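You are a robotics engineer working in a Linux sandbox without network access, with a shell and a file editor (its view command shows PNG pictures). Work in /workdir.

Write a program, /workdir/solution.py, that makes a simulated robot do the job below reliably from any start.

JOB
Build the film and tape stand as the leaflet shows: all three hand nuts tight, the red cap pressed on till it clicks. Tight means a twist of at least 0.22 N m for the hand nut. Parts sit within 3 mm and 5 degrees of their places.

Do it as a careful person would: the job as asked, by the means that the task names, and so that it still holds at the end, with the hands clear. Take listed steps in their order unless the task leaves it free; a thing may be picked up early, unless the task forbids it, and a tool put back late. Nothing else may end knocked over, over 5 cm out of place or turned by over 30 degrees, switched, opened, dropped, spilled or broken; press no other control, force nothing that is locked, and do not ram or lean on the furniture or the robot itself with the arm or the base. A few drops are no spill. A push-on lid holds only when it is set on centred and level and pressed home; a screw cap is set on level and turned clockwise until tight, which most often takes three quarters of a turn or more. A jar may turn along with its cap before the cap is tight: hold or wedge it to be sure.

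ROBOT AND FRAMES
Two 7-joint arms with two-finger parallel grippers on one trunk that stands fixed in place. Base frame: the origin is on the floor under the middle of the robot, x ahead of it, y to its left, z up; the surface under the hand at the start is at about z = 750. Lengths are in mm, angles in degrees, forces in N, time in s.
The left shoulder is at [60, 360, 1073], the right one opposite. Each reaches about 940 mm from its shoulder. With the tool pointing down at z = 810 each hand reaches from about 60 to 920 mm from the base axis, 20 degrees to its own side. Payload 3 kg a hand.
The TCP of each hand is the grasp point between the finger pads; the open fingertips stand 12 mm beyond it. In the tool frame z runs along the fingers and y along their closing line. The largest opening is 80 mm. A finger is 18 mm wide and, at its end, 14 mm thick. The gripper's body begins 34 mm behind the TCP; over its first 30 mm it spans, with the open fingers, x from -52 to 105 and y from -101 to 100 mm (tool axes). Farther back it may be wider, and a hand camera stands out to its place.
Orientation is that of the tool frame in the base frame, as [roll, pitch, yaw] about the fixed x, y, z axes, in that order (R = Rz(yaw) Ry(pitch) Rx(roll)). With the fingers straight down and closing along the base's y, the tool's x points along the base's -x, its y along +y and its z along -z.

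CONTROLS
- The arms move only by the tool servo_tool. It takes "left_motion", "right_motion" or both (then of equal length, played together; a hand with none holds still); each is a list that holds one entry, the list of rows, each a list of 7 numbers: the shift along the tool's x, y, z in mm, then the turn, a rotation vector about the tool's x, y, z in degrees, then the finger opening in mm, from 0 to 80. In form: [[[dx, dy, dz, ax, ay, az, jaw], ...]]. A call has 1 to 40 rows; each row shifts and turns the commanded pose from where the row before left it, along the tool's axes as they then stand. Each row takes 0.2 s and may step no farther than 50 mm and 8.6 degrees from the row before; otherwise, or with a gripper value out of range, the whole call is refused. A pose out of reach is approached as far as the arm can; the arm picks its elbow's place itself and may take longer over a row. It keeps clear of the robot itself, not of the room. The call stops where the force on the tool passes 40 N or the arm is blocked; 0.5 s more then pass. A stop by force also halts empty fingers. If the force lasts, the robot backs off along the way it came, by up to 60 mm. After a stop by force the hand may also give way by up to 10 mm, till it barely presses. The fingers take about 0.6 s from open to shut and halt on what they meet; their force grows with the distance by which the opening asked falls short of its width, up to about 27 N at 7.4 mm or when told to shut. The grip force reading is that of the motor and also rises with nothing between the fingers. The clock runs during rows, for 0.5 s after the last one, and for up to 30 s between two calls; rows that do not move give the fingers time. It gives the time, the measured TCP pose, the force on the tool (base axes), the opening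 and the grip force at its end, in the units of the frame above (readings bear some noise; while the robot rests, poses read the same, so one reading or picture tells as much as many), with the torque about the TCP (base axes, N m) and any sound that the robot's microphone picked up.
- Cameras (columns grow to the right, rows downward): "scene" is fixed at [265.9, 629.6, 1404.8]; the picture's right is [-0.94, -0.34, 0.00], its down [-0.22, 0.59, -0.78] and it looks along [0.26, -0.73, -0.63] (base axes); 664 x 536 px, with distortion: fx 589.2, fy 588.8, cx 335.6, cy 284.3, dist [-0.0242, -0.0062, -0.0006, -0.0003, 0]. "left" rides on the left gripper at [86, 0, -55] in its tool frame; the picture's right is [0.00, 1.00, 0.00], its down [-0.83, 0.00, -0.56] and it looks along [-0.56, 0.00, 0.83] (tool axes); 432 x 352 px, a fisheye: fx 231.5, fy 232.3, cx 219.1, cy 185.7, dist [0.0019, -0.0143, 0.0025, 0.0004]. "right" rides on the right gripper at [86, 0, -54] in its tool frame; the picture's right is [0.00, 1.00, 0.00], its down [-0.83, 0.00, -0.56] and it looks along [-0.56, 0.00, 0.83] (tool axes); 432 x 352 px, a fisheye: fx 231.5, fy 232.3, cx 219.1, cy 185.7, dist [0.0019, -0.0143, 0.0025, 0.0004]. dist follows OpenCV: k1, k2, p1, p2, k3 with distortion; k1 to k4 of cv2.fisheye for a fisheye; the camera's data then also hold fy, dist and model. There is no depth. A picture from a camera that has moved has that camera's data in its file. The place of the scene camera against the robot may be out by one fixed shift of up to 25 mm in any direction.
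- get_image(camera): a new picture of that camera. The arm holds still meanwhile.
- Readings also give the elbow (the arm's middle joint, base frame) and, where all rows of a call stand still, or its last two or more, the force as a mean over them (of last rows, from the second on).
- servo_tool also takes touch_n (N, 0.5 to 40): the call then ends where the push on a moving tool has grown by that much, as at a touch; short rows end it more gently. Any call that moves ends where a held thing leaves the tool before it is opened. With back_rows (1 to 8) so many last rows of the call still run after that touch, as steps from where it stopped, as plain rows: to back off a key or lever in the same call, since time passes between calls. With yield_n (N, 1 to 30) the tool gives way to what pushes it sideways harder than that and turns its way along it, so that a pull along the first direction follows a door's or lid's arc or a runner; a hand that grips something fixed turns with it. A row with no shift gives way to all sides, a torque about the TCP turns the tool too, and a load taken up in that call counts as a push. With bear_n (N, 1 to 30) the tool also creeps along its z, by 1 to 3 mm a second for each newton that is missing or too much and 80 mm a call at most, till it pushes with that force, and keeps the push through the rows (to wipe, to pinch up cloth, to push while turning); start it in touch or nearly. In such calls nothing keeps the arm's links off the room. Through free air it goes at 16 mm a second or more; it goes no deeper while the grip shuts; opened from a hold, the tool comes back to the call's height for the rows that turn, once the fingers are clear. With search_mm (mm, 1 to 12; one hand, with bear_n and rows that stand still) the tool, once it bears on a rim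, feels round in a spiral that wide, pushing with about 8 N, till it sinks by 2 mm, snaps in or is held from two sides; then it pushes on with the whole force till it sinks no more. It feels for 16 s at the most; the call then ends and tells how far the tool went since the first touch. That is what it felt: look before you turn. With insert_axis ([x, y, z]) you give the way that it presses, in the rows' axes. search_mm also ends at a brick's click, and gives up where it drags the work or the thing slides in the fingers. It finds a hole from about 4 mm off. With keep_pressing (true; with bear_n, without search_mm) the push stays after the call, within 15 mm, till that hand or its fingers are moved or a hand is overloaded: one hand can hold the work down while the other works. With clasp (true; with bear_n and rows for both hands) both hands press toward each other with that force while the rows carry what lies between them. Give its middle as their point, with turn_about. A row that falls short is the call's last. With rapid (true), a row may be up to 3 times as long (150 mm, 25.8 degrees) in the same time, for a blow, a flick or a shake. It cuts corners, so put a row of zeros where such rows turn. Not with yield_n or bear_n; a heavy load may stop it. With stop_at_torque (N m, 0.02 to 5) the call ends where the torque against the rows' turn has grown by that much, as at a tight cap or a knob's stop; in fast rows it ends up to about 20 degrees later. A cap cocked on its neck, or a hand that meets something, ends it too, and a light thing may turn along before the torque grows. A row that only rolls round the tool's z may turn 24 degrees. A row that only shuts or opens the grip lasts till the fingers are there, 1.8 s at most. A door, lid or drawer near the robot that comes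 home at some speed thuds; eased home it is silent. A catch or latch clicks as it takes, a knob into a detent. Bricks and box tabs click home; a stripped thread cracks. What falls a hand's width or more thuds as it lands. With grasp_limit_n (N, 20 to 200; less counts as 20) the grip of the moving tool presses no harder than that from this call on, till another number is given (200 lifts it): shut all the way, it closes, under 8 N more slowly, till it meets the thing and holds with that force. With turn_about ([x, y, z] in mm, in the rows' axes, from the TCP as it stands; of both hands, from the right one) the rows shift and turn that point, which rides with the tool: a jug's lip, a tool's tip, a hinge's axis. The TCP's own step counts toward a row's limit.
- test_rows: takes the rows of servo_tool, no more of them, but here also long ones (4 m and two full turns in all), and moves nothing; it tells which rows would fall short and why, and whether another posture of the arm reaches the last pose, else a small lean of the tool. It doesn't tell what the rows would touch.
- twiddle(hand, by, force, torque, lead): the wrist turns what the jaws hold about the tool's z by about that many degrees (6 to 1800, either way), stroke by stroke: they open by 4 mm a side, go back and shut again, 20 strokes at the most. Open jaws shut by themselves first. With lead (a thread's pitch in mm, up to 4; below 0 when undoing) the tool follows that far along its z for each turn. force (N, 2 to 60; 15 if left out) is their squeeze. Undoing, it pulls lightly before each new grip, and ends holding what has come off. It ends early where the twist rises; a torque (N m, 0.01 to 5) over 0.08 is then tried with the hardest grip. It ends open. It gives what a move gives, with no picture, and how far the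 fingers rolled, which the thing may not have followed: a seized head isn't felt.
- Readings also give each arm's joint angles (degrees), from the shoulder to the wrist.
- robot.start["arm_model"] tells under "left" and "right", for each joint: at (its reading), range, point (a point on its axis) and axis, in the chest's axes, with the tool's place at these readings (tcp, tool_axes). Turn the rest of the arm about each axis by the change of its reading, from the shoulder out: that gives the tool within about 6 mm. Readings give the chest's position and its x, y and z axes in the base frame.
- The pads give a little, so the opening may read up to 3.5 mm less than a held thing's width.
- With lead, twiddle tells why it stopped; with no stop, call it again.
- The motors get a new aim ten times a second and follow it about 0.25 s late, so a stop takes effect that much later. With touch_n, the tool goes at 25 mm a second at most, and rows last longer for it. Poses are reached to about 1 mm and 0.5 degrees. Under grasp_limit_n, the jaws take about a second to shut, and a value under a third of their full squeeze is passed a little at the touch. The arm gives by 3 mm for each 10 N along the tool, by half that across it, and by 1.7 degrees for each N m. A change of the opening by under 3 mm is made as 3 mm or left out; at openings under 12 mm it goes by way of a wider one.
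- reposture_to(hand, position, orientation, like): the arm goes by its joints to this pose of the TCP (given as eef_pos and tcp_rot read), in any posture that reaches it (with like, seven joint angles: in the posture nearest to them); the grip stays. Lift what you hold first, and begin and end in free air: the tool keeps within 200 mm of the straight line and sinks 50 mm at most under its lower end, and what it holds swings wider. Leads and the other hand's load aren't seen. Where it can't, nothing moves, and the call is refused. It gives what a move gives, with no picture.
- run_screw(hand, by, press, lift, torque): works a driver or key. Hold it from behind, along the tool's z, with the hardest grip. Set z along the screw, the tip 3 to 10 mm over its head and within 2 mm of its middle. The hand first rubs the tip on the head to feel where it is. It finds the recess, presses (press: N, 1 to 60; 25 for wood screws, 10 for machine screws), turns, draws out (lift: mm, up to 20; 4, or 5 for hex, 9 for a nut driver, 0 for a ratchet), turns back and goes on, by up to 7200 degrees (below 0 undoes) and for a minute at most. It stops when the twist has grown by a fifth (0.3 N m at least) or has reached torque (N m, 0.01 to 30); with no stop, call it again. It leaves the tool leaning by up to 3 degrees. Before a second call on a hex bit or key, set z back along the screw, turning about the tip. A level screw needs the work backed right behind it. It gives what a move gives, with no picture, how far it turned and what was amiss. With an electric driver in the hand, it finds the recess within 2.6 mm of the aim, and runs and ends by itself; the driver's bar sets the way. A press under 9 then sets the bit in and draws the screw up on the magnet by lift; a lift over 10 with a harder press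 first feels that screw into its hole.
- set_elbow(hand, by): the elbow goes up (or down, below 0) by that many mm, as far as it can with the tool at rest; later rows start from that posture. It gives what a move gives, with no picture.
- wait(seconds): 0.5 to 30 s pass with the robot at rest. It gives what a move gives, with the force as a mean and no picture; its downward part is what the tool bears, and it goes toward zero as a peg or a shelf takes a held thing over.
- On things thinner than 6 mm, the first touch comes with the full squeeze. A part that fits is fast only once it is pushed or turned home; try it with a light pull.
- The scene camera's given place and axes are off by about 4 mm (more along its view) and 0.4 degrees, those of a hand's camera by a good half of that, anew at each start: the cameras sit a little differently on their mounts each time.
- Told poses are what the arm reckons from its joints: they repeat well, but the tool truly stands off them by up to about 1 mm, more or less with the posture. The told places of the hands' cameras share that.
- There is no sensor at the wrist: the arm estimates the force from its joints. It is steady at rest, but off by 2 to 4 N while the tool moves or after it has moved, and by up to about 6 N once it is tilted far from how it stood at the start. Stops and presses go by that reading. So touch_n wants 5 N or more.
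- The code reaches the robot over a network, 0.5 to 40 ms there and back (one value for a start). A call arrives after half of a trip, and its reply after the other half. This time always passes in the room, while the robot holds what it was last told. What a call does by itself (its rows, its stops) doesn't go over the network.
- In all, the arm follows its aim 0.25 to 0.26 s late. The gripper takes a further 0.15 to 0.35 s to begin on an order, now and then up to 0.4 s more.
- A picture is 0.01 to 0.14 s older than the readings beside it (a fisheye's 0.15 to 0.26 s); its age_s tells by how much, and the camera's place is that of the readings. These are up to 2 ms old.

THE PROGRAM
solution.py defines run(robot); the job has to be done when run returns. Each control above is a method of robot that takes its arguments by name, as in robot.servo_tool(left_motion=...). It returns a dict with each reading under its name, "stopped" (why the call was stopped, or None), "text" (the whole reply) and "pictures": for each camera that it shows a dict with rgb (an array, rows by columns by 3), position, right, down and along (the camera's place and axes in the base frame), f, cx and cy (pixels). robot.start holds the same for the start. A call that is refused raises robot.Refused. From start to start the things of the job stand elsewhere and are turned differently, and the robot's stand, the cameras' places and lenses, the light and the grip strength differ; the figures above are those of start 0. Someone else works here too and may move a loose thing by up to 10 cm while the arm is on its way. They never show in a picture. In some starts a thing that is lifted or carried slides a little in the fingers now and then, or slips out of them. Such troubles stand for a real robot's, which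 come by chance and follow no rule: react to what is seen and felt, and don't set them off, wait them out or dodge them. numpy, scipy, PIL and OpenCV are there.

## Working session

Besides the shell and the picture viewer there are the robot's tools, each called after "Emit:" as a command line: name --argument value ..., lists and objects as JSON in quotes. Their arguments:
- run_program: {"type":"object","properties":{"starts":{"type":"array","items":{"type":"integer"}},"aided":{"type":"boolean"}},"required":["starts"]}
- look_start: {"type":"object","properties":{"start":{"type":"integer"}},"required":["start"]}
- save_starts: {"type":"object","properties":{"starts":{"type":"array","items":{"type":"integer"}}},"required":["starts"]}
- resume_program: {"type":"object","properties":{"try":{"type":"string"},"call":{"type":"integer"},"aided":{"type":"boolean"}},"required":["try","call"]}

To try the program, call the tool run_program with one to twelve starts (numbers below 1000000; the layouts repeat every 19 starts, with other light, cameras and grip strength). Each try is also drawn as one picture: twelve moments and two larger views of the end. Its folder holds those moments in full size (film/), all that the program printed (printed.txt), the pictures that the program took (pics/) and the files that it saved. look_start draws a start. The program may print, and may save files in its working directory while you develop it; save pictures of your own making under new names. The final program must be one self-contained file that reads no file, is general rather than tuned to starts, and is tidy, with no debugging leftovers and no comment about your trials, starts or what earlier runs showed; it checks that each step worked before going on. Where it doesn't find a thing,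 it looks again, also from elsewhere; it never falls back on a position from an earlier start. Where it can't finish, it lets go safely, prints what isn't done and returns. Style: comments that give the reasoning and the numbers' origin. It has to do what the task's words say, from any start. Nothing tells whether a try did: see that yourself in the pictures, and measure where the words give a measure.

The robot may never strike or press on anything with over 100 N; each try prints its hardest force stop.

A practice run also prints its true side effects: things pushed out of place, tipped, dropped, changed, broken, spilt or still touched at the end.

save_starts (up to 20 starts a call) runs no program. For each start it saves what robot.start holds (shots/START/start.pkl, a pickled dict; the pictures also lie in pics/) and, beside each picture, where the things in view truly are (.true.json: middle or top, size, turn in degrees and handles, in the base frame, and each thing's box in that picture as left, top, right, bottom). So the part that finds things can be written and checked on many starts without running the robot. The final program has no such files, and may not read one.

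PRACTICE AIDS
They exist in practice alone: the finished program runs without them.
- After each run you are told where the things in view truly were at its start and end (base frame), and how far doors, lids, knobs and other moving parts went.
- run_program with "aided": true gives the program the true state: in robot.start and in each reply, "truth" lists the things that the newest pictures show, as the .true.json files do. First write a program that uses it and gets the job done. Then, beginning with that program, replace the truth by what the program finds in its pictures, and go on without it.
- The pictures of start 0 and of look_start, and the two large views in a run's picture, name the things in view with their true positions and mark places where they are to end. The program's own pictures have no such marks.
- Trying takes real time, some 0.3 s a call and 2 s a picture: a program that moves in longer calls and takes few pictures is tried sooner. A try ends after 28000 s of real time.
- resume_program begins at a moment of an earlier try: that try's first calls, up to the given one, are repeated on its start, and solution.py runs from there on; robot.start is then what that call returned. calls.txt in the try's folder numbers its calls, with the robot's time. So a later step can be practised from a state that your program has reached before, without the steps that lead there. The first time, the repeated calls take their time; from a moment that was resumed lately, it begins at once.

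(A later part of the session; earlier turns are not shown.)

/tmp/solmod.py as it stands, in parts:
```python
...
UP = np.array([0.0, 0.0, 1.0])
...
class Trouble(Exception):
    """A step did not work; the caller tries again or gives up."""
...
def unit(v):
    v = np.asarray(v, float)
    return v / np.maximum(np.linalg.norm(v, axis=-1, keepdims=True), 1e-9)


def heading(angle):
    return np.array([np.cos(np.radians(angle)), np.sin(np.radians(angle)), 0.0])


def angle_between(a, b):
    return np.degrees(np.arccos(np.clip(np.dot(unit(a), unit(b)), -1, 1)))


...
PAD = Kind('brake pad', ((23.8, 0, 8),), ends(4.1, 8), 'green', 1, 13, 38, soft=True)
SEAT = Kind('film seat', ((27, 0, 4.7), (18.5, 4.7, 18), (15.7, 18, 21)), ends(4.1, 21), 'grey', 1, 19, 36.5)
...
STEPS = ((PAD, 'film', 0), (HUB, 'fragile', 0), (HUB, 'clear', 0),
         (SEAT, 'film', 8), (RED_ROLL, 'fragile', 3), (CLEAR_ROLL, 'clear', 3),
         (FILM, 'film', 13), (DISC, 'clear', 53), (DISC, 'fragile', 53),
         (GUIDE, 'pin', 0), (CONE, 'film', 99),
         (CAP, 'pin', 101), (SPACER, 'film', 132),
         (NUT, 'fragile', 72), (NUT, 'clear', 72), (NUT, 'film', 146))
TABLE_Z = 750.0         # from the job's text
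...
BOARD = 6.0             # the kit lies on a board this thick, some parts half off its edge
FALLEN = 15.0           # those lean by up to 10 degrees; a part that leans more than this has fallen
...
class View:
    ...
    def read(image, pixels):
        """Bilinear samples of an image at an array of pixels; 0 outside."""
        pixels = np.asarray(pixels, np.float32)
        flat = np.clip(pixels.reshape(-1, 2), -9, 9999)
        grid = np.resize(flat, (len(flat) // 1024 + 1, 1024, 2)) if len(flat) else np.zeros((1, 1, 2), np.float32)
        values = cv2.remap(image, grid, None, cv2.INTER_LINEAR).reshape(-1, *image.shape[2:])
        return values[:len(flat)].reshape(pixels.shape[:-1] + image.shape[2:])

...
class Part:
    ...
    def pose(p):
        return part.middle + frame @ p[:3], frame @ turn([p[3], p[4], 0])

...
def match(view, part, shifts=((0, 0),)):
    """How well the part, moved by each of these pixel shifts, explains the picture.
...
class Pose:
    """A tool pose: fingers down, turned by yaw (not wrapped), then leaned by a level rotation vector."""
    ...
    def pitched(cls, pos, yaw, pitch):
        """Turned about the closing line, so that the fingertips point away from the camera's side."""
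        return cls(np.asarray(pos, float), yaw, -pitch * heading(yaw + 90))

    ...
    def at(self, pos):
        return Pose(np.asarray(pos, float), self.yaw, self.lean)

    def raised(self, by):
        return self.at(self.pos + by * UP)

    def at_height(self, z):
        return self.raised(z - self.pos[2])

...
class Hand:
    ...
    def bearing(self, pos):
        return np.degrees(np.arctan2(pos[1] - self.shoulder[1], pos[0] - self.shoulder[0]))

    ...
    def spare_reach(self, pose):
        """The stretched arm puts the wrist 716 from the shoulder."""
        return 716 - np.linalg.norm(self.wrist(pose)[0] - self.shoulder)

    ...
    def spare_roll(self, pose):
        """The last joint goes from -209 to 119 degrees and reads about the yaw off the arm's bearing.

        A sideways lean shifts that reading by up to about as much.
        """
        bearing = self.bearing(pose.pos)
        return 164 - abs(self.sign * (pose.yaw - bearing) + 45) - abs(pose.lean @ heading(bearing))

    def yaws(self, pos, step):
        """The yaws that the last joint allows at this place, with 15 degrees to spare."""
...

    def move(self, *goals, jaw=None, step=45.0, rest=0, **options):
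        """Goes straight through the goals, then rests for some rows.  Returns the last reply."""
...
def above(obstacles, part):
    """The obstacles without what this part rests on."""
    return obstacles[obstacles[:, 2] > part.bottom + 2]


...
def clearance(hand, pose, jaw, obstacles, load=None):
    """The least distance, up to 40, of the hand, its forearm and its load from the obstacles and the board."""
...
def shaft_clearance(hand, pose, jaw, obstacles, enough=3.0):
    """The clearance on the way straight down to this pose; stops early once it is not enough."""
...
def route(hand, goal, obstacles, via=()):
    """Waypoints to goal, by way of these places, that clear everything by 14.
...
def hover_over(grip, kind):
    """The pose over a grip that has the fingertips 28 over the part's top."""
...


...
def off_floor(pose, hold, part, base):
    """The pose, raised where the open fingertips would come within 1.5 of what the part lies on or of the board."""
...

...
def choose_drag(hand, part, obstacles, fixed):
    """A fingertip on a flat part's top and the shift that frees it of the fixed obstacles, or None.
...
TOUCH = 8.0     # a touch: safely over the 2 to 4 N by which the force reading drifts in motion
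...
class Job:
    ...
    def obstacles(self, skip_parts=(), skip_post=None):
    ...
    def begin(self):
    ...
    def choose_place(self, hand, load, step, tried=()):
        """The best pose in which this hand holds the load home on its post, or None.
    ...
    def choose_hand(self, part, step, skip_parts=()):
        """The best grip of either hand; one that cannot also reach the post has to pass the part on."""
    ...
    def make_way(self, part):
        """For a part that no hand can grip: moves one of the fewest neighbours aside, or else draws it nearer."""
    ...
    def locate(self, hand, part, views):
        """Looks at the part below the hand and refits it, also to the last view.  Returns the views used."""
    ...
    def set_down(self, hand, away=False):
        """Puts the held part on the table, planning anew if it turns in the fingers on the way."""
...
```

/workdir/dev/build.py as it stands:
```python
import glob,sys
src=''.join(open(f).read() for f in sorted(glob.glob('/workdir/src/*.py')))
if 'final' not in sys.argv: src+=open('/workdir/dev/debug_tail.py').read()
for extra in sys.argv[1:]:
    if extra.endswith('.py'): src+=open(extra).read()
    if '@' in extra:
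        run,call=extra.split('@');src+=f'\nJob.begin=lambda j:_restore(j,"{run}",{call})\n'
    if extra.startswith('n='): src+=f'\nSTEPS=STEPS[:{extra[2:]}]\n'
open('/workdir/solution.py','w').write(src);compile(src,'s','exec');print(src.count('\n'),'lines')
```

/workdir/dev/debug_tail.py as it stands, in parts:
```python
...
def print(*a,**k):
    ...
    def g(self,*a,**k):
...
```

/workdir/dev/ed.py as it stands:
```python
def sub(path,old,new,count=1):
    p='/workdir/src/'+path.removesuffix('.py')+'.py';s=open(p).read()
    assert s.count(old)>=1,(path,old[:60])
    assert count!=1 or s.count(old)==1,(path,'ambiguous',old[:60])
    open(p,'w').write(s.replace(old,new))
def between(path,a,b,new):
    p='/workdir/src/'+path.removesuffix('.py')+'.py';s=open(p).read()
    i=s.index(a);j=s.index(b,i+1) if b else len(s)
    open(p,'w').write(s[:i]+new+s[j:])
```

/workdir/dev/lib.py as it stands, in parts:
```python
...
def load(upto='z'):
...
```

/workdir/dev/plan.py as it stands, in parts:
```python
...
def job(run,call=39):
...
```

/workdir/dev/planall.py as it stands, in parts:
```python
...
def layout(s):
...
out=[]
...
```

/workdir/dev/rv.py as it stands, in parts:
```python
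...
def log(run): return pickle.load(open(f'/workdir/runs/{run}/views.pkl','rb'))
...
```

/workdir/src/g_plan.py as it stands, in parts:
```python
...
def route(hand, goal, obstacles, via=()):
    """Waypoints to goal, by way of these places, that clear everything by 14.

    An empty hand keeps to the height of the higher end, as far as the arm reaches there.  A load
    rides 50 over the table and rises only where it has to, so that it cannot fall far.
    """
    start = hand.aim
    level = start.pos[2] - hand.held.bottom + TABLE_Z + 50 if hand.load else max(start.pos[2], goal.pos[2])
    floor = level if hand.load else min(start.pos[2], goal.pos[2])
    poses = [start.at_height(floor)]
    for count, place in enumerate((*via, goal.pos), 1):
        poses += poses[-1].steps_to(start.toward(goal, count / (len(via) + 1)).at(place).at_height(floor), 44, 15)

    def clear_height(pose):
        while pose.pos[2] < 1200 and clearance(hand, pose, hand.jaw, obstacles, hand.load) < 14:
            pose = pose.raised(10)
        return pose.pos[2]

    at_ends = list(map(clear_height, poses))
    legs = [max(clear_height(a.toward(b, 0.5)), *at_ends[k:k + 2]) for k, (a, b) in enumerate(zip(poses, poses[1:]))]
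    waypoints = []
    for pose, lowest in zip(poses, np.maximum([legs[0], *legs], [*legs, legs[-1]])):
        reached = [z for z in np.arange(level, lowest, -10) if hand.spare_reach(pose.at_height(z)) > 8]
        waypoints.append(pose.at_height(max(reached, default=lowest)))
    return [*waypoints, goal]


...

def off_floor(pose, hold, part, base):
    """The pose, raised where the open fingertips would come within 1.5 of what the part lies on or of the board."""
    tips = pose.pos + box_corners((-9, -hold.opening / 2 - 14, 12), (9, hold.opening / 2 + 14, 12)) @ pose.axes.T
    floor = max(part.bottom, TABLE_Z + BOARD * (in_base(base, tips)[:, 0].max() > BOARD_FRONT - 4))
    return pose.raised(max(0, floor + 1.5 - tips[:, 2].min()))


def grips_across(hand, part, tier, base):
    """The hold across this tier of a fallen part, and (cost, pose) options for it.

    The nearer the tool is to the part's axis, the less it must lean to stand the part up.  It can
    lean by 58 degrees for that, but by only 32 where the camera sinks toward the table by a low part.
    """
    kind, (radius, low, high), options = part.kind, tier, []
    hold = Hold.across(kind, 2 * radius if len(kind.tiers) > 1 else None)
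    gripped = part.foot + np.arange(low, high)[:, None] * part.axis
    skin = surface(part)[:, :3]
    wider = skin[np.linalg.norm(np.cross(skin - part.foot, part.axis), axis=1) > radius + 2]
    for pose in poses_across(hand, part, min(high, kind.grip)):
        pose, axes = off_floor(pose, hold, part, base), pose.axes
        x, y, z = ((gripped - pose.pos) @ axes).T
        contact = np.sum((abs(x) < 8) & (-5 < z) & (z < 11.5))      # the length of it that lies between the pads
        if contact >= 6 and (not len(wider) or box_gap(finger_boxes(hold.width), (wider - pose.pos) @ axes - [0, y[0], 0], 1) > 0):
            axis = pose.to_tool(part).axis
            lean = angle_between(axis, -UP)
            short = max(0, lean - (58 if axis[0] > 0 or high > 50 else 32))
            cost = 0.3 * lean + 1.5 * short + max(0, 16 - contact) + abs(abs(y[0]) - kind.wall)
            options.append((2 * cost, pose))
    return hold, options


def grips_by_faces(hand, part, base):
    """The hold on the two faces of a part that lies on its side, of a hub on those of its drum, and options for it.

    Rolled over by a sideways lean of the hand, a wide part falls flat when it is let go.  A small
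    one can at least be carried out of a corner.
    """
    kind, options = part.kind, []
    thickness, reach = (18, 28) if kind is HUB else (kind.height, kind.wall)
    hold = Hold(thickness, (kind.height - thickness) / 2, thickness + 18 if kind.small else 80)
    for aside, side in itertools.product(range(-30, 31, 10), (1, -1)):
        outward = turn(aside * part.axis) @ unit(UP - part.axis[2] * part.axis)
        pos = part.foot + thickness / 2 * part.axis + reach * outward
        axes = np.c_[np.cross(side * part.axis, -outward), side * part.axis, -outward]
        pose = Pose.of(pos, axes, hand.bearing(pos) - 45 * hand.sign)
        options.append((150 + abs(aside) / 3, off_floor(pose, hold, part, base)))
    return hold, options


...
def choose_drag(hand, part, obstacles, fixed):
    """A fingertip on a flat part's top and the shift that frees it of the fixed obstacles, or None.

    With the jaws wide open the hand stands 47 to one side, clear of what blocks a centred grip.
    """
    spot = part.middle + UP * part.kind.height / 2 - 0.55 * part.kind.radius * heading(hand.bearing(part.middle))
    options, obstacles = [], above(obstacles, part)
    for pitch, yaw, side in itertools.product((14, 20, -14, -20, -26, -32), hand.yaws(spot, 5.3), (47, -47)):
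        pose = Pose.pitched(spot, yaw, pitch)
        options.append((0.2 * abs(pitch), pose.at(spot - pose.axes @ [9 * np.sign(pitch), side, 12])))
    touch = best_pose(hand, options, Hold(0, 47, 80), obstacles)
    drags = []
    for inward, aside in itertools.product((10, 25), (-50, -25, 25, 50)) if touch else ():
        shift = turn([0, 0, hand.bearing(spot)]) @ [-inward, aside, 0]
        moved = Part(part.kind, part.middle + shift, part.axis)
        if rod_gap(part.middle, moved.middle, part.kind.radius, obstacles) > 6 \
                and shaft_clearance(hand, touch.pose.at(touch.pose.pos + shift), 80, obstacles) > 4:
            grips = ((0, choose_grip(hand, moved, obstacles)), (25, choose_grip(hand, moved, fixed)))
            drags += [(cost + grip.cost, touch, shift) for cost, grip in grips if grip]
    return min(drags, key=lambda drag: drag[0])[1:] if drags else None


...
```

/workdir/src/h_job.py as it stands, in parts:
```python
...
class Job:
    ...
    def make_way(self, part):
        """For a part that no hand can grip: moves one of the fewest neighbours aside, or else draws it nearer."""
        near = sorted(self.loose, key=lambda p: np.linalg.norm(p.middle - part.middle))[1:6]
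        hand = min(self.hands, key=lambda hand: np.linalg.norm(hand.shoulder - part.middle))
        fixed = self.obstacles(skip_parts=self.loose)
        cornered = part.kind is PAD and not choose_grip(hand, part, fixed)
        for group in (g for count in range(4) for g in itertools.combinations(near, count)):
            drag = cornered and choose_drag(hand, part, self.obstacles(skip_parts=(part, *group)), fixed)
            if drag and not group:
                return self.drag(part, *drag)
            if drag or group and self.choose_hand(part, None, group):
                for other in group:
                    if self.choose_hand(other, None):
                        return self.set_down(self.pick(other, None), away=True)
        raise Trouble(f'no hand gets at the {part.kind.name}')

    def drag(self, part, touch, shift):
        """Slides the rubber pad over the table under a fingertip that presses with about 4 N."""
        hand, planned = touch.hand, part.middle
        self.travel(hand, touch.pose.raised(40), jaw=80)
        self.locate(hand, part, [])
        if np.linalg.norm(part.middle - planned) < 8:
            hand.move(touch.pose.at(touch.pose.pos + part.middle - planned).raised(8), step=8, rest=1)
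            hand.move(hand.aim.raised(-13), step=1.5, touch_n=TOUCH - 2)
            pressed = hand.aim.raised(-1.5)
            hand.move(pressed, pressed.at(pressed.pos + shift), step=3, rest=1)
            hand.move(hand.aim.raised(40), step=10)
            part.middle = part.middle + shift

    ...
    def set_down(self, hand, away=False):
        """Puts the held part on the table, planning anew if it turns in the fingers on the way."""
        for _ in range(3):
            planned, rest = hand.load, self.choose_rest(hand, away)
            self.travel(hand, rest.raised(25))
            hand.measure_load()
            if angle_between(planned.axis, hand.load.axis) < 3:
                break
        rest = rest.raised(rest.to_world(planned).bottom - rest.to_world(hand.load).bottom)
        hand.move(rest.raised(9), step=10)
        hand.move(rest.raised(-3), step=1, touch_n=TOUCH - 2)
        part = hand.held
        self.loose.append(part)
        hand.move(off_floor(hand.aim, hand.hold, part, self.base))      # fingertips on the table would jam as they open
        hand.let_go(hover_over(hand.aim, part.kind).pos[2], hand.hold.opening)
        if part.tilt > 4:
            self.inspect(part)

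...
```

```bash
cd /workdir && cat > /tmp/t2.py <<'E'
from plan import *
J=job('052_start114',39)
print(J.base,J.sheet)
for p in J.loose:
    if p.middle[1]<-300: print(p.kind.name,p.middle)
pad=[p for p in J.loose if p.kind is PAD][0]
for pos in (pad.middle,np.array([898,-417,754.])):
    pad.middle=pos
    h=J.hands[1];h.aim=h.pose=Pose(np.array([500,-480,1011.]),0,np.zeros(3));h.jaw=69
    c=J.choose_hand(pad,STEPS[0]);print(c and (c.cost,c.hand.side,c.pose,h.spare_reach(c.pose)))
    if c:
        obs=J.obstacles()
        for w in route(h,hover_over(c.pose,PAD),obs): print(w.pos,round(w.yaw),w.lean[:2],round(clearance(h,w,69,obs)),round(h.spare_reach(w)))
E
dev/py /tmp/t2.py; sed -n 38,48p runs/052_start114/calls.txt; ls runs/052_start114 runs/052_start114/film
```

```text
[ 521.3 -140.3  766.    -0.1] [ 757.  -140.4   -0.1   27.8]
cover disc [ 511.3 -385.   765.6]
cover disc [ 511.3 -509.2  765.1]
black film roll [ 665.1 -584.2  802.5]
film cone [ 621.5 -358.   772.3]
film guide [ 711.8 -439.9  805.8]
film seat [ 807.8 -505.7  759.9]
brake pad [ 824.  -410.4  753.8]
(np.float64(88.7824625334106), 'right', Pose(pos=array([ 824.2, -410.2,  765.1]), yaw=np.float64(61.67382345498538), lean=array([16.9, -8.1,  0. ])), np.float64(49.11767507555214))
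[ 500. -480. 1011.] 0 [0. 0.] 40 320
[ 540.5 -471.3 1011. ] 8 [ 2.1 -1. ] 40 288
[ 581.1 -462.6 1011. ] 15 [ 4.2 -2. ] 40 254
[ 621.6 -453.8 1011. ] 23 [ 6.3 -3. ] 40 221
[ 662.1 -445.1 1011. ] 31 [ 8.4 -4. ] 40 187
[ 702.6 -436.4 1011. ] 39 [10.5 -5. ] 40 152
[ 743.2 -427.7 1011. ] 46 [12.6 -6.1] 40 118
[ 783.7 -418.9 1011. ] 54 [14.8 -7.1] 40 83
[ 824.2 -410.2 1011. ] 62 [16.9 -8.1] 23 48
[ 824.2 -410.2  800.1] 62 [16.9 -8.1] 14 54
None
38 58.8 s get_image
39 60.8 s servo_tool
40 60.8 s get_image
41 72.0 s servo_tool
42 72.1 s get_image
43 77.0 s servo_tool
44 81.0 s servo_tool
45 81.8 s reposture_to
46 85.8 s servo_tool
47 87.0 s servo_tool
48 88.1 s servo_tool
runs/052_start114:
calls.txt
film
film.png
log.txt
overview.pkl
pics
printed.txt
solution.py
state39.pkl
views.pkl

runs/052_start114/film:
00_0s.png
01_27s.png
02_54s.png
03_101s.png
04_132s.png
05_175s.png
06_222s.png
07_281s.png
08_365s.png
09_521s.png
10_652s.png
11_770s.png
```

View /workdir/runs/052_start114/film.png

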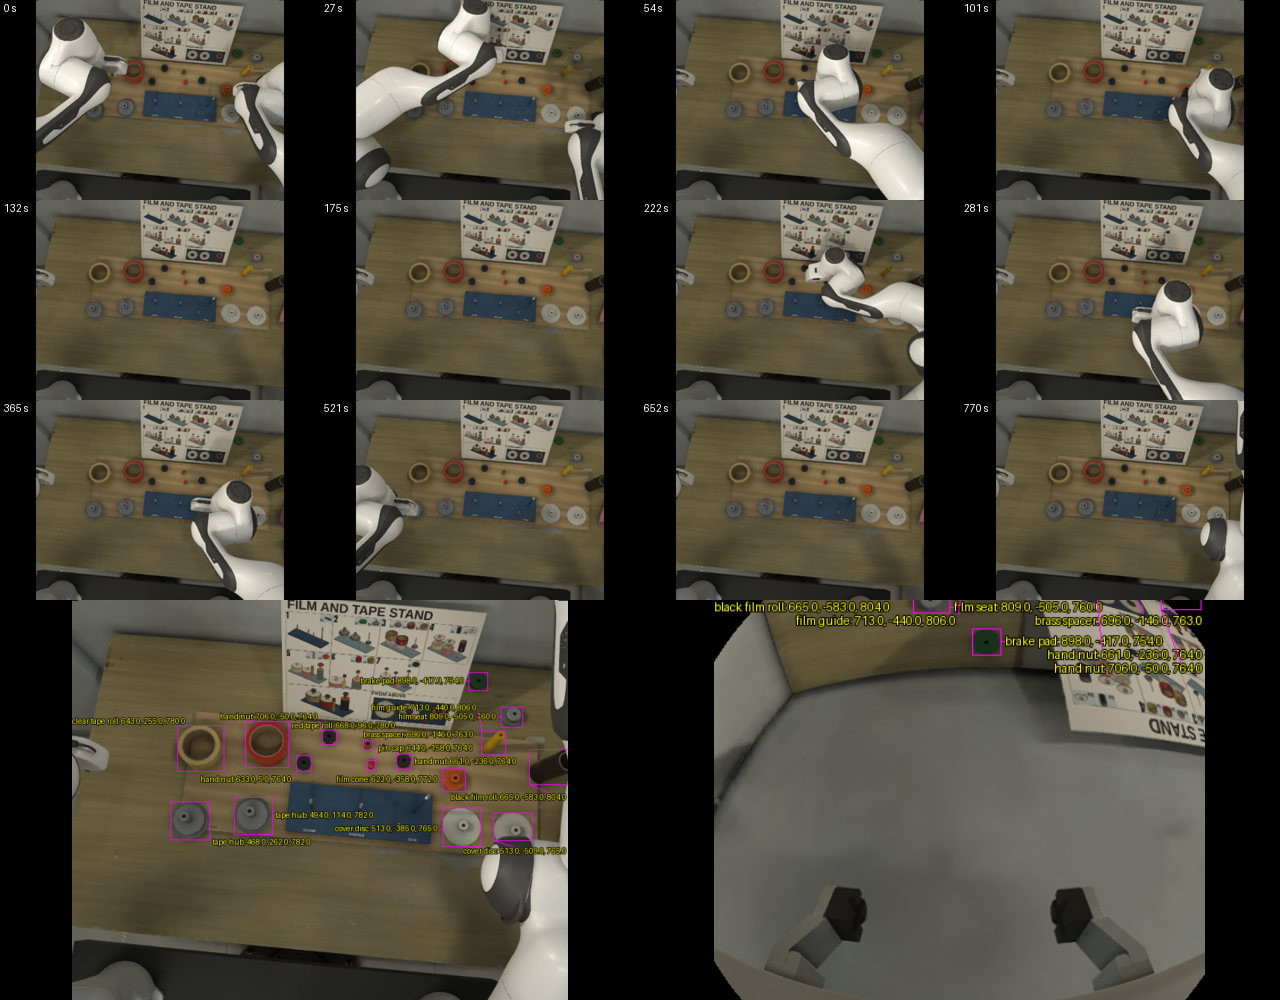

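```bash
cd /workdir && cat > /tmp/t3.py <<'E'
from plan import *
import glob,re,os
for d in sorted(glob.glob('/workdir/runs/0[345]*_start*')):
    try:
        st=sorted(glob.glob(d+'/state*.pkl'),key=lambda f:int(re.findall(r'state(\d+)',f)[0]))
        s=pickle.load(open(st[0],'rb'));L=open(d+'/log.txt').read().split('\n')
    except Exception as e: continue
    if s['n']: continue
    init=[(n,m) for n,m,a in s['loose']];slip=False;seen=set();step=0
    for l in L:
        if l.startswith('STEP'): slip=False;step=int(l.split()[1])
        if 'left the tool' in l or 'slipped' in l or l.startswith('SETDOWN'): slip=True
        if l.startswith('SETDOWN'): seen.add(re.match(r'SETDOWN (.*?) m=',l)[1])
        m=re.match(r'  grip v\d+ \w+ (.*?) m=\[(.*?)\]',l)
        if m and not slip and m[1] not in seen:
            p=np.array(m[2].split(),float);c=[q for n,q in init if n==m[1]]
            if c:
                q=min(c,key=lambda q:np.linalg.norm(q-p))
                if np.linalg.norm(q-p)>12: print(os.path.basename(d),step,m[1],(q-s['h'][1][2][:3])[:2],(p-q)[:2],round(np.linalg.norm(q-p)))
E
dev/py /tmp/t3.py; cat > /tmp/t2.py <<'E'
from plan import *
J=job('052_start114',39)
pad=[p for p in J.loose if p.kind is PAD][0]
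pad.middle=np.array([897,-417,754.])
h=J.hands[1];h.aim=h.pose=Pose(np.array([824.2,-410.2,800.1]),62,np.array([16.9,-8.1,0]));h.jaw=80
def drag(j,p,t,s):
    print(t.cost,t.pose,s,h.spare_reach(t.pose));obs=J.obstacles()
    for w in route(h,t.pose.raised(40),obs): print(w.pos,round(w.yaw),w.lean[:2],round(clearance(h,w,80,obs)),round(h.spare_reach(w)))
Job.drag=drag
J.make_way(pad)
E
dev/py /tmp/t2.py
```

```text
031_start59 1 tape hub [-55.3 444.4] [57.  67.7] 89
031_start60 5 clear tape roll [230.7 391.8] [ 71.5 -39.2] 82
034_start12 0 tape hub [  8.2 377. ] [ -48.1 -137.6] 146
034_start12 0 cover disc [ -12.9 -392.6] [  3.2 148.2] 148
034_start13 0 tape hub [-30.3 399.6] [  -7.3 -139.2] 139
034_start14 0 tape hub [-84.1 360.3] [  83.6 -120.9] 147
034_start14 0 hand nut [109.2 143.9] [  13.  -184.7] 185
034_start14 0 cover disc [  -9.4 -413. ] [ -1.3 168.1] 168
034_start16 0 tape hub [-63.7 374. ] [  64.4 -135.6] 150
034_start16 0 hand nut [186.6 200.3] [  10.  -245.6] 246
034_start16 0 cover disc [  -9.4 -368.8] [ -0.7 124. ] 124
034_start5 0 tape hub [-44.2 431.3] [ -62.1 -171.7] 183
034_start5 0 hand nut [186.1  75.4] [ -88.9 -158. ] 181
037_start68 4 red tape roll [145.9 235.9] [-12.2  75.2] 76
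037_start70 4 red tape roll [147.4 236.9] [-67.6  47.6] 83
037_start74 10 film cone [  99.6 -217.6] [75.1 59. ] 96
037_start94 3 film seat [ 103.8 -230.7] [  4.8 -69.1] 69
037_start94 3 film seat [ 103.8 -230.7] [  2.5 -69.6] 70
045_start86 0 brake pad [ 240.3 -370. ] [  9.7 -95.5] 96
045_start87 0 brake pad [ 274.9 -300.2] [-239.8  129.3] 273
045_start90 1 tape hub [-84.  358.4] [-81.9  53. ] 98
047_start103 1 tape hub [-98.4 365.4] [-56.3  15.9] 59
047_start103 6 black film roll [ 129.6 -426. ] [  1.6 -68.6] 74
047_start104 14 hand nut [171.3  96.7] [-63.7 -82.3] 104
047_start92 0 brake pad [ 306.9 -321.6] [-46.5  19.4] 50
047_start92 14 hand nut [128.3 196.7] [-279.8 -135. ] 311
047_start97 0 brake pad [ 227.5 -382.8] [ 48.2 -69.6] 85
049_start106 1 tape hub [-84.1 381.8] [-54.6  10.5] 56
049_start113 3 film seat [ 104.2 -230.8] [-10.1 -75.8] 76
049_start121 11 pin cap [ 153.2 -114.9] [23.7 96.2] 99
050_start77 4 red tape roll [145.2 236.7] [-63.5  13.8] 65
052_start116 8 cover disc [-101.6 -235.9] [-58.4  41.2] 71
052_start118 8 cover disc [ -10.4 -244.4] [-116.7  207.6] 238
052_start127 11 pin cap [ 127.1 -158.7] [59.1 16.8] 61
35.63613938457114 Pose(pos=array([ 886.7, -463.2,  772.4]), yaw=np.float64(-1.8958480130872886), lean=array([ -0.7, -20. ,  -0. ])) [-28.3 -48.2   0. ] 22.589570882067733
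[ 824.2 -410.2  820.1] 62 [16.9 -8.1] 19 57
[ 836.7 -420.8  850.1] 49 [ 13.4 -10.5] 21 55
[ 849.2 -431.4  900.1] 36 [  9.9 -12.9] 23 51
[ 861.7 -442.  1200.1] 24 [  6.4 -15.2] 21 -19
[ 874.2 -452.6 1200.1] 11 [  2.9 -17.6] 14 -22
[ 886.7 -463.2 1200.1] -2 [ -0.7 -20. ] 9 -24
[ 886.7 -463.2  812.4] -2 [ -0.7 -20. ] 7 29
```

```bash
cd /workdir && cat > /tmp/e3.py <<'E'
from ed import *
sub('g_plan','''    rides 50 over the table and rises only where it has to, so that it cannot fall far.
    """
    start = hand.aim
''','''    rides 50 over the table and rises only where it has to, so that it cannot fall far.
    Rising is no help against a wall; a hand that turns near one stands off it.
    """
    start, is_wall = hand.aim, obstacles[:, 3] > 1e3
    walls, obstacles = obstacles[is_wall], obstacles[~is_wall]
''')
sub('g_plan','''    def clear_height(pose):
''','''    def off_walls(pose):
        for wall in walls:
            gap = clearance(hand, pose.at_height(wall[2]), hand.jaw, wall[None], hand.load)
            pose = pose.at(pose.pos + max(0, 4 - gap) * unit(pose.pos - wall[:3]))
        return pose

    def clear_height(pose):
''')
sub('g_plan','''    at_ends = list(map(clear_height, poses))
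''','''    poses = list(map(off_walls, poses))
    at_ends = list(map(clear_height, poses))
''')
E
dev/py /tmp/e3.py; python3 dev/build.py; dev/py /tmp/t2.py
cat > dev/planmove.py <<'E'
from planall import *
import copy
def travel(j,h,g,jaw=None):
    if jaw is not None: h.jaw=jaw
    if h.load is None and np.linalg.norm(h.aim.pos-g.pos)<900:
        way=route(h,g,j.obstacles())
        s=min(h.spare_reach(w) for w in way)
        if s<-2: out.append(f'ROUTE spare {s:.0f} z{max(w.pos[2] for w in way):.0f}')
    h.aim=h.pose=g
_pick=Job.pick
def pick(j,part,step):
    for _ in range(8):
        c=j.choose_hand(part,step)
        if c: break
        j.make_way(part)
    else: raise Trouble('loop')
    h=c.hand;h.aim=h.pose=Pose(j.base[:3]+[-60,100*h.sign,240]);travel(j,h,hover_over(c.pose,part.kind),c.hold.opening)
    return _pick(j,part,step)
_dr=Job.drag
def drag(j,p,t,s):
    h=t.hand;h.aim=h.pose=Pose(j.base[:3]+[-60,100*h.sign,240]);travel(j,h,t.pose.raised(40),80);_dr(j,p,t,s)
Job.pick=pick;Job.drag=drag
def moved(s,n,rng):
    J=layout(s);J.done=list(STEPS[:n]);J.active=J.hands[1]
    for st in STEPS[:n]:
        J.loose.remove(min((p for p in J.loose if p.kind is st[0]),key=lambda p:abs(p.middle[0])))
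    p=rng.choice([p for p in J.loose if p.kind is STEPS[n][0]]);obs=J.obstacles(skip_parts=(p,));old=p.middle.copy()
    for _ in range(200):
        q=old+rng.uniform(50,100)*heading(rng.uniform(0,360));r=q-J.base[:3]
        if (np.linalg.norm(obs[:,:2]-q[:2],axis=1)-obs[:,3]).min()>p.kind.radius+12:
            p.middle=q;return J,p,old
    return None,None,None
if __name__=='__main__':
    rng=np.random.default_rng(int(sys.argv[1]));steps=list(map(int,sys.argv[3].split(','))) if len(sys.argv)>3 else range(16)
    from collections import Counter
    C=Counter();N=Counter()
    for _ in range(int(sys.argv[2])):
      for s in range(19):
        for n in steps:
            J,p,old=moved(s,n,rng)
            if J is None: continue
            out.clear();new=p.middle.copy();N[p.kind.name]+=1;t0=time.time()
            try:
                h=J.pick(p,STEPS[n])
                if not(angle_between(h.load.axis,-UP)<6 and J.choose_place(h,h.load,STEPS[n])): J.set_down(h)
            except Trouble as t: out.append('FAIL '+str(t));C[p.kind.name]+=1
            if any(k in ' '.join(out) for k in('FAIL','ROUTE','DRAG')): print(s,n,p.kind.name,'base',J.base[:2].round(),'rel',(new-J.base[:3])[:2].round(),' '.join(out),f'{time.time()-t0:.0f}s',flush=True)
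    print({k:(C[k],N[k]) for k in N})
E
(dev/py -u dev/planmove.py 1 1 > /tmp/pm1.txt 2>&1 &); dev/py -u dev/planmove.py 2 1 > /tmp/pm2.txt 2>&1; sleep 20; cut -c1-200 /tmp/pm1.txt /tmp/pm2.txt
```

```text
2101 lines
35.63613938457114 Pose(pos=array([ 886.7, -463.2,  772.4]), yaw=np.float64(-1.8958480130872886), lean=array([ -0.7, -20. ,  -0. ])) [-28.3 -48.2   0. ] 22.589570882067733
[ 824.2 -410.2  820.1] 62 [16.9 -8.1] 19 57
[ 836.7 -420.8  850.1] 49 [ 13.4 -10.5] 21 55
[ 849.2 -431.4  900.1] 36 [  9.9 -12.9] 23 51
[ 861.7 -442.   960.1] 24 [  6.4 -15.2] 21 44
[ 874.2 -452.6  990.1] 11 [  2.9 -17.6] 13 36
[ 886.7 -463.2  990.1] -2 [ -0.7 -20. ] 9 31
[ 886.7 -463.2  812.4] -2 [ -0.7 -20. ] 7 29
0 0 brake pad base [ 523. -140.] rel [ 375. -293.] DRAG [-29. -48.   0.] cost16 y-14 p20 pad:r(58,y4,p14,s21) down[-209.    0.] 2s
6 0 brake pad base [523.  60.] rel [ 383. -366.] DRAG [-27.  23.   0.] cost12 y-26 p20 pad:r(63,y-14,p20,s29) down[-209.    0.] 3s
7 0 brake pad base [623.  10.] rel [ 347. -304.] FAIL no hand gets at the brake pad 4s
16 0 brake pad base [573. -40.] rel [ 383. -263.] FAIL no hand gets at the brake pad 4s
17 0 brake pad base [ 523. -140.] rel [ 336. -292.] DRAG [-29. -48.   0.] cost3 y7 p14 2s
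{'brake pad': (2, 19), 'tape hub': (0, 38), 'film seat': (0, 19), 'red tape roll': (0, 19), 'clear tape roll': (0, 19), 'black film roll': (0, 19), 'cover disc': (0, 38), 'film guide': (0, 19), 'film 
0 0 brake pad base [ 523. -140.] rel [ 359. -250.] ROUTE spare -9 z1006 DRAG [-27. -49.   0.] cost55 y122 p14 pad:r(86,y49,p20,s30) down[-209.    0.] 3s
1 3 film seat base [573. -40.] rel [ 380. -334.] FAIL no hand gets at the film seat 3s
3 0 brake pad base [573. -90.] rel [ 362. -349.] DRAG [-14. -49.   0.] cost15 y124 p26 CLEAR guide:r(-6,y127,p0,s100) down[-156. -280.] pad:r(96,y142,p38,s6) down[-209.    0.] 5s
8 0 brake pad base [623. -40.] rel [ 371. -305.] FAIL no hand gets at the brake pad 4s
18 0 brake pad base [523. -40.] rel [ 359. -258.] CLEAR roll:r(-8,y-4,p0,s97) down[-213.  -80.] DRAG [-21. -52.   0.] cost49 y118 p14 pad:r(77,y35,p20,s43) down[-209.   80.] 5s
{'brake pad': (1, 19), 'tape hub': (0, 38), 'film seat': (1, 19), 'red tape roll': (0, 19), 'clear tape roll': (0, 19), 'black film roll': (0, 19), 'cover disc': (0, 38), 'film guide': (0, 19), 'film 
```

```bash
cd /workdir && cat > /tmp/t4.py <<'E'
from planmove import *
import solmod
for s,n,rel in ((7,0,(347,-304)),(16,0,(383,-263)),(8,0,(371,-305)),(1,3,(380,-334))):
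    J=layout(s);J.active=h=J.hands[1];p=[p for p in J.loose if p.kind is STEPS[n][0]][0];p.middle=np.r_[J.base[:2]+rel,750+p.kind.height/2]
    fixed=J.obstacles(skip_parts=J.loose)
    spot = p.middle + UP * p.kind.height / 2 - 0.55 * p.kind.radius * heading(h.bearing(p.middle))
    for pitch in (14, 20, 26, -14, -20, -26, -32,-38,-44,-50):
        best=None
        for yaw,side in itertools.product(h.yaws(spot,5.3),(47,-47)):
            pose=Pose.pitched(spot,yaw,pitch);pose=pose.at(spot - pose.axes @ [9 * np.sign(pitch), side, 12])
            if h.spare_reach(pose)>0 and h.spare_roll(pose)>0:
                g=shaft_clearance(h,pose,80,above(fixed,p),-99)
                if best is None or g>best[0]: best=(round(g),round(yaw),side,round(h.spare_reach(pose)))
        print(s,rel,pitch,best)
E
dev/py /tmp/t4.py
```

```text
7 (347, -304) 14 None
7 (347, -304) 20 None
7 (347, -304) 26 None
7 (347, -304) -14 None
7 (347, -304) -20 None
7 (347, -304) -26 None
7 (347, -304) -32 None
7 (347, -304) -38 (13, 160, -47, 2)
7 (347, -304) -44 (11, 160, -47, 8)
7 (347, -304) -50 (4, 160, -47, 12)
16 (383, -263) 14 None
16 (383, -263) 20 None
16 (383, -263) 26 None
16 (383, -263) -14 None
16 (383, -263) -20 None
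16 (383, -263) -26 None
16 (383, -263) -32 (-3, 133, -47, 3)
16 (383, -263) -38 (-3, 128, -47, 4)
16 (383, -263) -44 (-2, 186, -47, 5)
16 (383, -263) -50 (1, 191, -47, 3)
8 (371, -305) 14 None
8 (371, -305) 20 None
8 (371, -305) 26 None
8 (371, -305) -14 None
8 (371, -305) -20 None
8 (371, -305) -26 None
8 (371, -305) -32 None
8 (371, -305) -38 None
8 (371, -305) -44 None
8 (371, -305) -50 None
1 (380, -334) 14 None
1 (380, -334) 20 None
1 (380, -334) 26 (22, -25, 47, 5)
1 (380, -334) -14 None
1 (380, -334) -20 None
1 (380, -334) -26 (13, 139, -47, 6)
1 (380, -334) -32 (18, 139, -47, 16)
1 (380, -334) -38 (25, 144, -47, 26)
1 (380, -334) -44 (24, 150, -47, 33)
1 (380, -334) -50 (17, 144, -47, 38)
```

```bash
cd /workdir && cat > /tmp/e4.py <<'E'
from ed import *
sub('g_plan','''    spot = part.middle + UP * part.kind.height / 2 - 0.55 * part.kind.radius * heading(hand.bearing(part.middle))
''','''    top_radius, _, height = part.kind.tiers[-1]
    spot = part.middle + UP * height / 2 - 0.55 * top_radius * heading(hand.bearing(part.middle))
''')
sub('g_plan','(14, 20, -14, -20, -26, -32), hand','(14, 20, -14, -20, -26, -32, -38), hand')
sub('g_plan','itertools.product((10, 25), (-50, -25, 25, 50))','itertools.product((10, 25, 50), (-50, -25, 25, 50))')
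sub('h_job','cornered = part.kind is PAD and not','cornered = part.kind in (PAD, SEAT) and part.tilt < FALLEN and not')
sub('h_job','Slides the rubber pad over the table','Slides a flat part over the table')
E
dev/py /tmp/e4.py; python3 dev/build.py; (dev/py -u dev/planmove.py 1 3 0,3 > /tmp/pm1.txt 2>&1 &); dev/py -u dev/planmove.py 2 3 0,3 > /tmp/pm2.txt 2>&1; sleep 20; cut -c1-200 /tmp/pm1.txt /tmp/pm2.txt; dev/py -u dev/planall.py 7 8
```

```text
2102 lines
0 0 brake pad base [ 523. -140.] rel [ 375. -293.] DRAG [-29. -48.   0.] cost16 y-14 p20 pad:r(58,y4,p14,s21) down[-209.    0.] 2s
7 0 brake pad base [623.  10.] rel [ 347. -329.] CLEAR seat:r(-2,y-31,p0,s14) down[-212. -280.] CLEAR guide:r(-6,y-24,p0,s48) down[-196. -120.] CLEAR roll:r(-8,y-32,p0,s139) down[-213.    0.] DRAG [-4
7 0 brake pad base [623.  10.] rel [ 333. -318.] CLEAR guide:r(-6,y-3,p0,s48) down[-196. -280.] DRAG [-48. -28.   0.] cost27 y154 p32 pad:r(69,y173,p20,s7) down[-209.    0.] 2s
8 0 brake pad base [623. -40.] rel [ 370. -299.] FAIL no hand gets at the brake pad 4s
11 0 brake pad base [523. -40.] rel [ 363. -269.] CLEAR guide:r(-6,y4,p0,s151) down[-196. -120.] DRAG [-48. -28.   0.] cost24 y96 p20 pad:r(58,y57,p14,s42) down[-209.   40.] 6s
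0 0 brake pad base [ 523. -140.] rel [ 358. -282.] DRAG [-14. -49.   0.] cost15 y3 p20 pad:r(55,y5,p14,s24) down[-209.    0.] 2s
7 0 brake pad base [623.  10.] rel [ 341. -284.] CLEAR seat:r(-2,y-31,p0,s14) down[-212. -280.] CLEAR guide:r(-6,y-24,p0,s48) down[-196. -120.] CLEAR roll:r(-8,y-32,p0,s139) down[-213.    0.] DRAG [-4
8 0 brake pad base [623. -40.] rel [ 325. -384.] DRAG [-23.  27.   0.] cost21 y152 p26 pad:r(108,y180,p26,s2) down[-209.    0.] 4s
16 0 brake pad base [573. -40.] rel [ 369. -258.] FAIL no hand gets at the brake pad 5s
17 0 brake pad base [ 523. -140.] rel [ 384. -342.] DRAG [-57. -42.   0.] cost19 y-27 p20 pad:r(46,y-10,p14,s32) down[-209.    0.] 2s
18 0 brake pad base [523. -40.] rel [ 380. -362.] CLEAR roll:r(-8,y-4,p0,s97) down[-213.  -80.] DRAG [-52. -47.   0.] cost9 y-27 p20 pad:r(30,y38,p0,s1) 5s
{'brake pad': (2, 57), 'film seat': (0, 57)}
0 0 brake pad base [ 523. -140.] rel [ 359. -250.] ROUTE spare -9 z1006 DRAG [-52. -48.   0.] cost55 y122 p14 pad:r(20,y123,p0,s22) 2s
7 0 brake pad base [623.  10.] rel [ 342. -328.] CLEAR guide:r(-6,y-3,p0,s48) down[-196. -280.] DRAG [-49. -27.   0.] cost26 y148 p32 pad:r(79,y162,p26,s8) down[-209.    0.] 5s
8 0 brake pad base [623. -40.] rel [ 342. -333.] CLEAR guide:r(-6,y4,p0,s51) down[-196. -280.] DRAG [-26. -50.   0.] cost21 y144 p32 CLEAR roll:r(-8,y142,p0,s104) down[-213. -160.] pad:r(99,y168,p38,s
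11 0 brake pad base [523. -40.] rel [ 374. -324.] DRAG [-10. -25.   0.] cost7 y-19 p20 pad:r(68,y0,p20,s27) down[-209.    0.] 2s
17 0 brake pad base [ 523. -140.] rel [ 303. -256.] DRAG [-12. -49.   0.] cost44 y52 p20 2s
1 3 film seat base [573. -40.] rel [ 349. -277.] DRAG [-47. -52.   0.] cost38 y-0 p20 seat:r(52,y33,p8,s4) down[-212.    0.] 2s
7 0 brake pad base [623.  10.] rel [ 324. -304.] CLEAR guide:r(-6,y-3,p0,s48) down[-196. -280.] DRAG [-23. -27.   0.] cost20 y165 p26 pad:r(86,y174,p26,s2) down[-209.    0.] 6s
18 0 brake pad base [523. -40.] rel [ 315. -250.] CLEAR roll:r(-8,y-4,p0,s97) down[-213.  -80.] DRAG [ -5. -51.   0.] cost45 y-56 p32 pad:r(28,y120,p0,s24) 6s
0 0 brake pad base [ 523. -140.] rel [ 370. -321.] DRAG [-28. -22.   0.] cost5 y-16 p20 pad:r(51,y4,p14,s24) down[-209.    0.] 2s
0 3 film seat base [ 523. -140.] rel [ 373. -383.] DRAG [-44.  34.   0.] cost7 y28 p20 seat:r(46,y3,p8,s20) down[-212.    0.] 2s
3 0 brake pad base [573. -90.] rel [ 369. -296.] CLEAR guide:r(-6,y-0,p0,s100) down[-156. -280.] DRAG [-51. -48.   0.] cost44 y-37 p20 pad:r(57,y-3,p14,s6) down[-209.    0.] 4s
{'brake pad': (0, 57), 'film seat': (0, 57)}
7 24s CLEAR guide:r(-3,y-3,p0,s48) down[-196. -280.] DRAG [-22. -28.   0.] cost11 y-97 p14 pad:r(54,y28,p14,s14) down[-209.    0.] nut:l(55,y-3,p14,s22) down[-202.  -40.] nut:l(89,y-32,p8,s23) down[-202.    0.]
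8 19s CLEAR guide:r(-3,y4,p0,s51) down[-196. -280.] DRAG [-49. -27.   0.] cost26 y174 p26 pad:r(62,y34,p14,s1) down[-209.    0.] cap:r(69,y170,p8,s22) down[-194.    0.] spacer:r(15,y145,p0,s66) nut:r(67,y-8,p14,s15) down[-202.   40.]
```

```bash
cd /workdir && cat > /tmp/e5.py <<'E'
from ed import *
sub('g_plan','''def off_floor(pose, hold, part, base):
    """The pose, raised where the open fingertips would come within 1.5 of what the part lies on or of the board."""
''','''def off_floor(pose, hold, base, level):
    """The pose, raised where the open fingertips would come within 1.5 of this level, the table or the board.

    Fingertips that touch them jam as they open or shut.
    """
''')
sub('g_plan','floor = max(part.bottom, TABLE_Z + BOARD *','floor = max(level, TABLE_Z + BOARD *')
sub('g_plan','pose, axes = off_floor(pose, hold, part, base), pose.axes','pose, axes = off_floor(pose, hold, base, part.bottom), pose.axes')
sub('g_plan','off_floor(pose, hold, part, base)))','off_floor(pose, hold, base, part.bottom)))')
sub('h_job','''        hand.move(off_floor(hand.aim, hand.hold, part, self.base))      # fingertips on the table would jam as they open
''','')
sub('h_job','''        hand.move(rest.raised(-3), step=1, touch_n=TOUCH - 2)
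''','''        hand.move(off_floor(rest.raised(-3), hand.hold, self.base, TABLE_Z), step=1, touch_n=TOUCH - 2)
''')
E
dev/py /tmp/e5.py; python3 dev/build.py 052_start114@39 n=1
```

```text
2108 lines
```

Emit:
resume_program --try "052_start114" --call 41

```text
start 114: the program ran to its end; ended at 166 s after 47 calls; force stops 0; side effects: none; picture: runs/053_start114/film.png
truly, at the start (base frame, mm): tape hub middle [494.0, 114.0, 782.0], turned 17.0 degrees; clear tape roll middle [643.0, 255.0, 780.0], turned -136.0 degrees; cover disc middle [513.0, -385.0, 765.0], turned -90.0 degrees; tape hub middle [468.0, 262.0, 782.0], turned 77.0 degrees; red tape roll middle [668.0, 96.0, 780.0], turned -90.0 degrees; cover disc middle [513.0, -509.0, 765.0], turned -90.0 degrees; brake pad middle [825.0, -410.0, 754.0], turned 130.0 degrees; film seat middle [809.0, -505.0, 760.0], turned 152.0 degrees; black film roll middle [665.0, -583.0, 804.0], turned -39.0 degrees; film cone middle [623.0, -358.0, 772.0], turned -90.0 degrees; brass spacer middle [696.0, -146.0, 763.0], turned 25.0 degrees; film guide middle [713.0, -440.0, 806.0], turned -90.0 degrees; pin cap middle [644.0, -158.0, 764.0], turned -131.0 degrees; hand nut middle [633.0, 5.0, 764.0], turned -90.0 degrees; hand nut middle [661.0, -236.0, 764.0], turned 102.0 degrees; hand nut middle [706.0, -50.0, 764.0], turned 162.0 degrees
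truly, at the end (base frame, mm): tape hub middle [494.0, 114.0, 782.0], turned 17.0 degrees; clear tape roll middle [643.0, 255.0, 780.0], turned -136.0 degrees; cover disc middle [513.0, -385.0, 765.0], turned -90.0 degrees; tape hub middle [468.0, 262.0, 782.0], turned 77.0 degrees; red tape roll middle [668.0, 96.0, 780.0], turned -90.0 degrees; cover disc middle [513.0, -509.0, 765.0], turned -90.0 degrees; brake pad middle [537.0, -268.0, 770.0], turned -79.0 degrees; film seat middle [809.0, -505.0, 760.0], turned 152.0 degrees; black film roll middle [665.0, -583.0, 804.0], turned -39.0 degrees; film cone middle [623.0, -358.0, 772.0], turned -90.0 degrees; brass spacer middle [696.0, -146.0, 763.0], turned 25.0 degrees; film guide middle [713.0, -440.0, 806.0], turned -90.0 degrees; pin cap middle [644.0, -158.0, 764.0], turned -131.0 degrees; hand nut middle [633.0, 5.0, 764.0], turned -90.0 degrees; hand nut middle [661.0, -236.0, 764.0], turned 102.0 degrees; hand nut middle [706.0, -50.0, 764.0], turned 162.0 degrees
[1] END t 165.6 calls 86 pics 11 cpu 10 elbow [416.  40.]
```

```bash
cd /workdir && cut -c1-170 runs/053_start114/log.txt | head -24; cat > /tmp/x10.py <<'E'

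def _b(j):
    j.begin();h=j.hands[1];p=[p for p in j.loose if p.kind is SEAT][0]
    for _ in range(2):
        d=choose_drag(h,p,j.obstacles(skip_parts=(p,)),j.obstacles(skip_parts=j.loose))
        print('! drag',p.middle,d and (d[0].pose,d[1]))
        if not d: break
        j.drag(p,*d);print('! planned',p.middle);j.locate(h,p,[]);print('! seen',p.middle,p.tilt)
Job.build=_b
E
python3 dev/build.py 052_start114@39 /tmp/x10.py
```

```text
STEP 0 brake pad film t=0 c39 cpu=1 resume@39
    r t=84 c45 touch [ 887.3 -463.7  771.9] y-2 F[1.8 1.3 0.7] w79.8 g0.1 ose now lies on the row's line, as far along as the tool got 
  grip v3 right brake pad m=[ 873.1 -460.8  754.1] ax=[-0.  0.] r=0.00 tcp=[ 873.1 -460.8  765.5] yaw=16 lean=[  5.6 -19.2] w38 spare=30
    r t=102 c53 touch [ 872.9 -460.5  764.8] y16 F[1.6 1.1 0.4] w69.1 g0.0  
    r t=104 c54 jaw [ 873.2 -460.7  765.5] y16 F[2.1 0.6 0.1] w38.4 g21.4  
  load v4 foot=[ 5.  -0.2 13.7] ax=[-19.6  -0.5] r=0.72
  rest [ 312.4 -140.3  764.6] y168 lean[ 4.6 19.5] tilt 0
  load v5 foot=[ 4.5  0.  12.7] ax=[-19.9  -0.5] r=0.72
    r t=126 c62 touch [ 313.1 -140.7  766.3] y168 F[1.4 1.3 0.1] w37.8 g19.8  
    r t=127 c63 jaw [ 313.3 -140.6  766.5] y168 F[1.6 1.3 0.8] w68.7 g0.2  
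SETDOWN brake pad m=[ 313.  -140.6  756.8] ax=[-0.3  0.4] r=0.00
  grip v6 right brake pad m=[ 311.4 -140.6  754.7] ax=[-0.  0.] r=0.00 tcp=[ 311.4 -140.6  763.7] yaw=170 lean=[-0. -0.] w38 spare=450
    r t=135 c68 touch [ 311.6 -140.5  763.6] y170 F[ 1.1  0.2 -0.3] w68.7 g0.0  
    r t=136 c69 jaw [ 311.6 -140.4  763.8] y170 F[ 1.2  0.5 -0.1] w38.6 g17.5  
  load v7 foot=[-0.4 -0.2 12.8] ax=[-0.2 -0.1] r=0.75
  load v8 foot=[-0.6 -0.3 12.8] ax=[-0.4 -0.1] r=0.80
  base v8 [ 521.  -140.   766.    -0.2] 
    r t=148 c76 touch [ 536.4 -272.   939.6] y172 F[1.7 0.9 1.3] w37.8 g20.5 ose now lies on the row's line, as far along as the tool got 
    r t=151 c78 touch [ 536.7 -265.7  939.4] y172 F[ 1.1  1.3 -0.7] w37.8 g20.3 ose now lies on the row's line, as far along as the tool got 
    r t=154 c80 touch [ 536.  -267.9  938.8] y172 F[0.6 0.9 0.4] w37.8 g19.9 ose now lies on the row's line, as far along as the tool got 
  load v9 foot=[-0.7 -0.3 13. ] ax=[-0.5 -0.2] r=0.86
    r t=156 c82 jaw [ 536.  -267.9  938.8] y172 F[0.5 0.9 0.4] w53.8 g0.0  thud
  base v10 [ 521.3 -139.8  766.    -0.1] 
RISE 0.6
2115 lines
```

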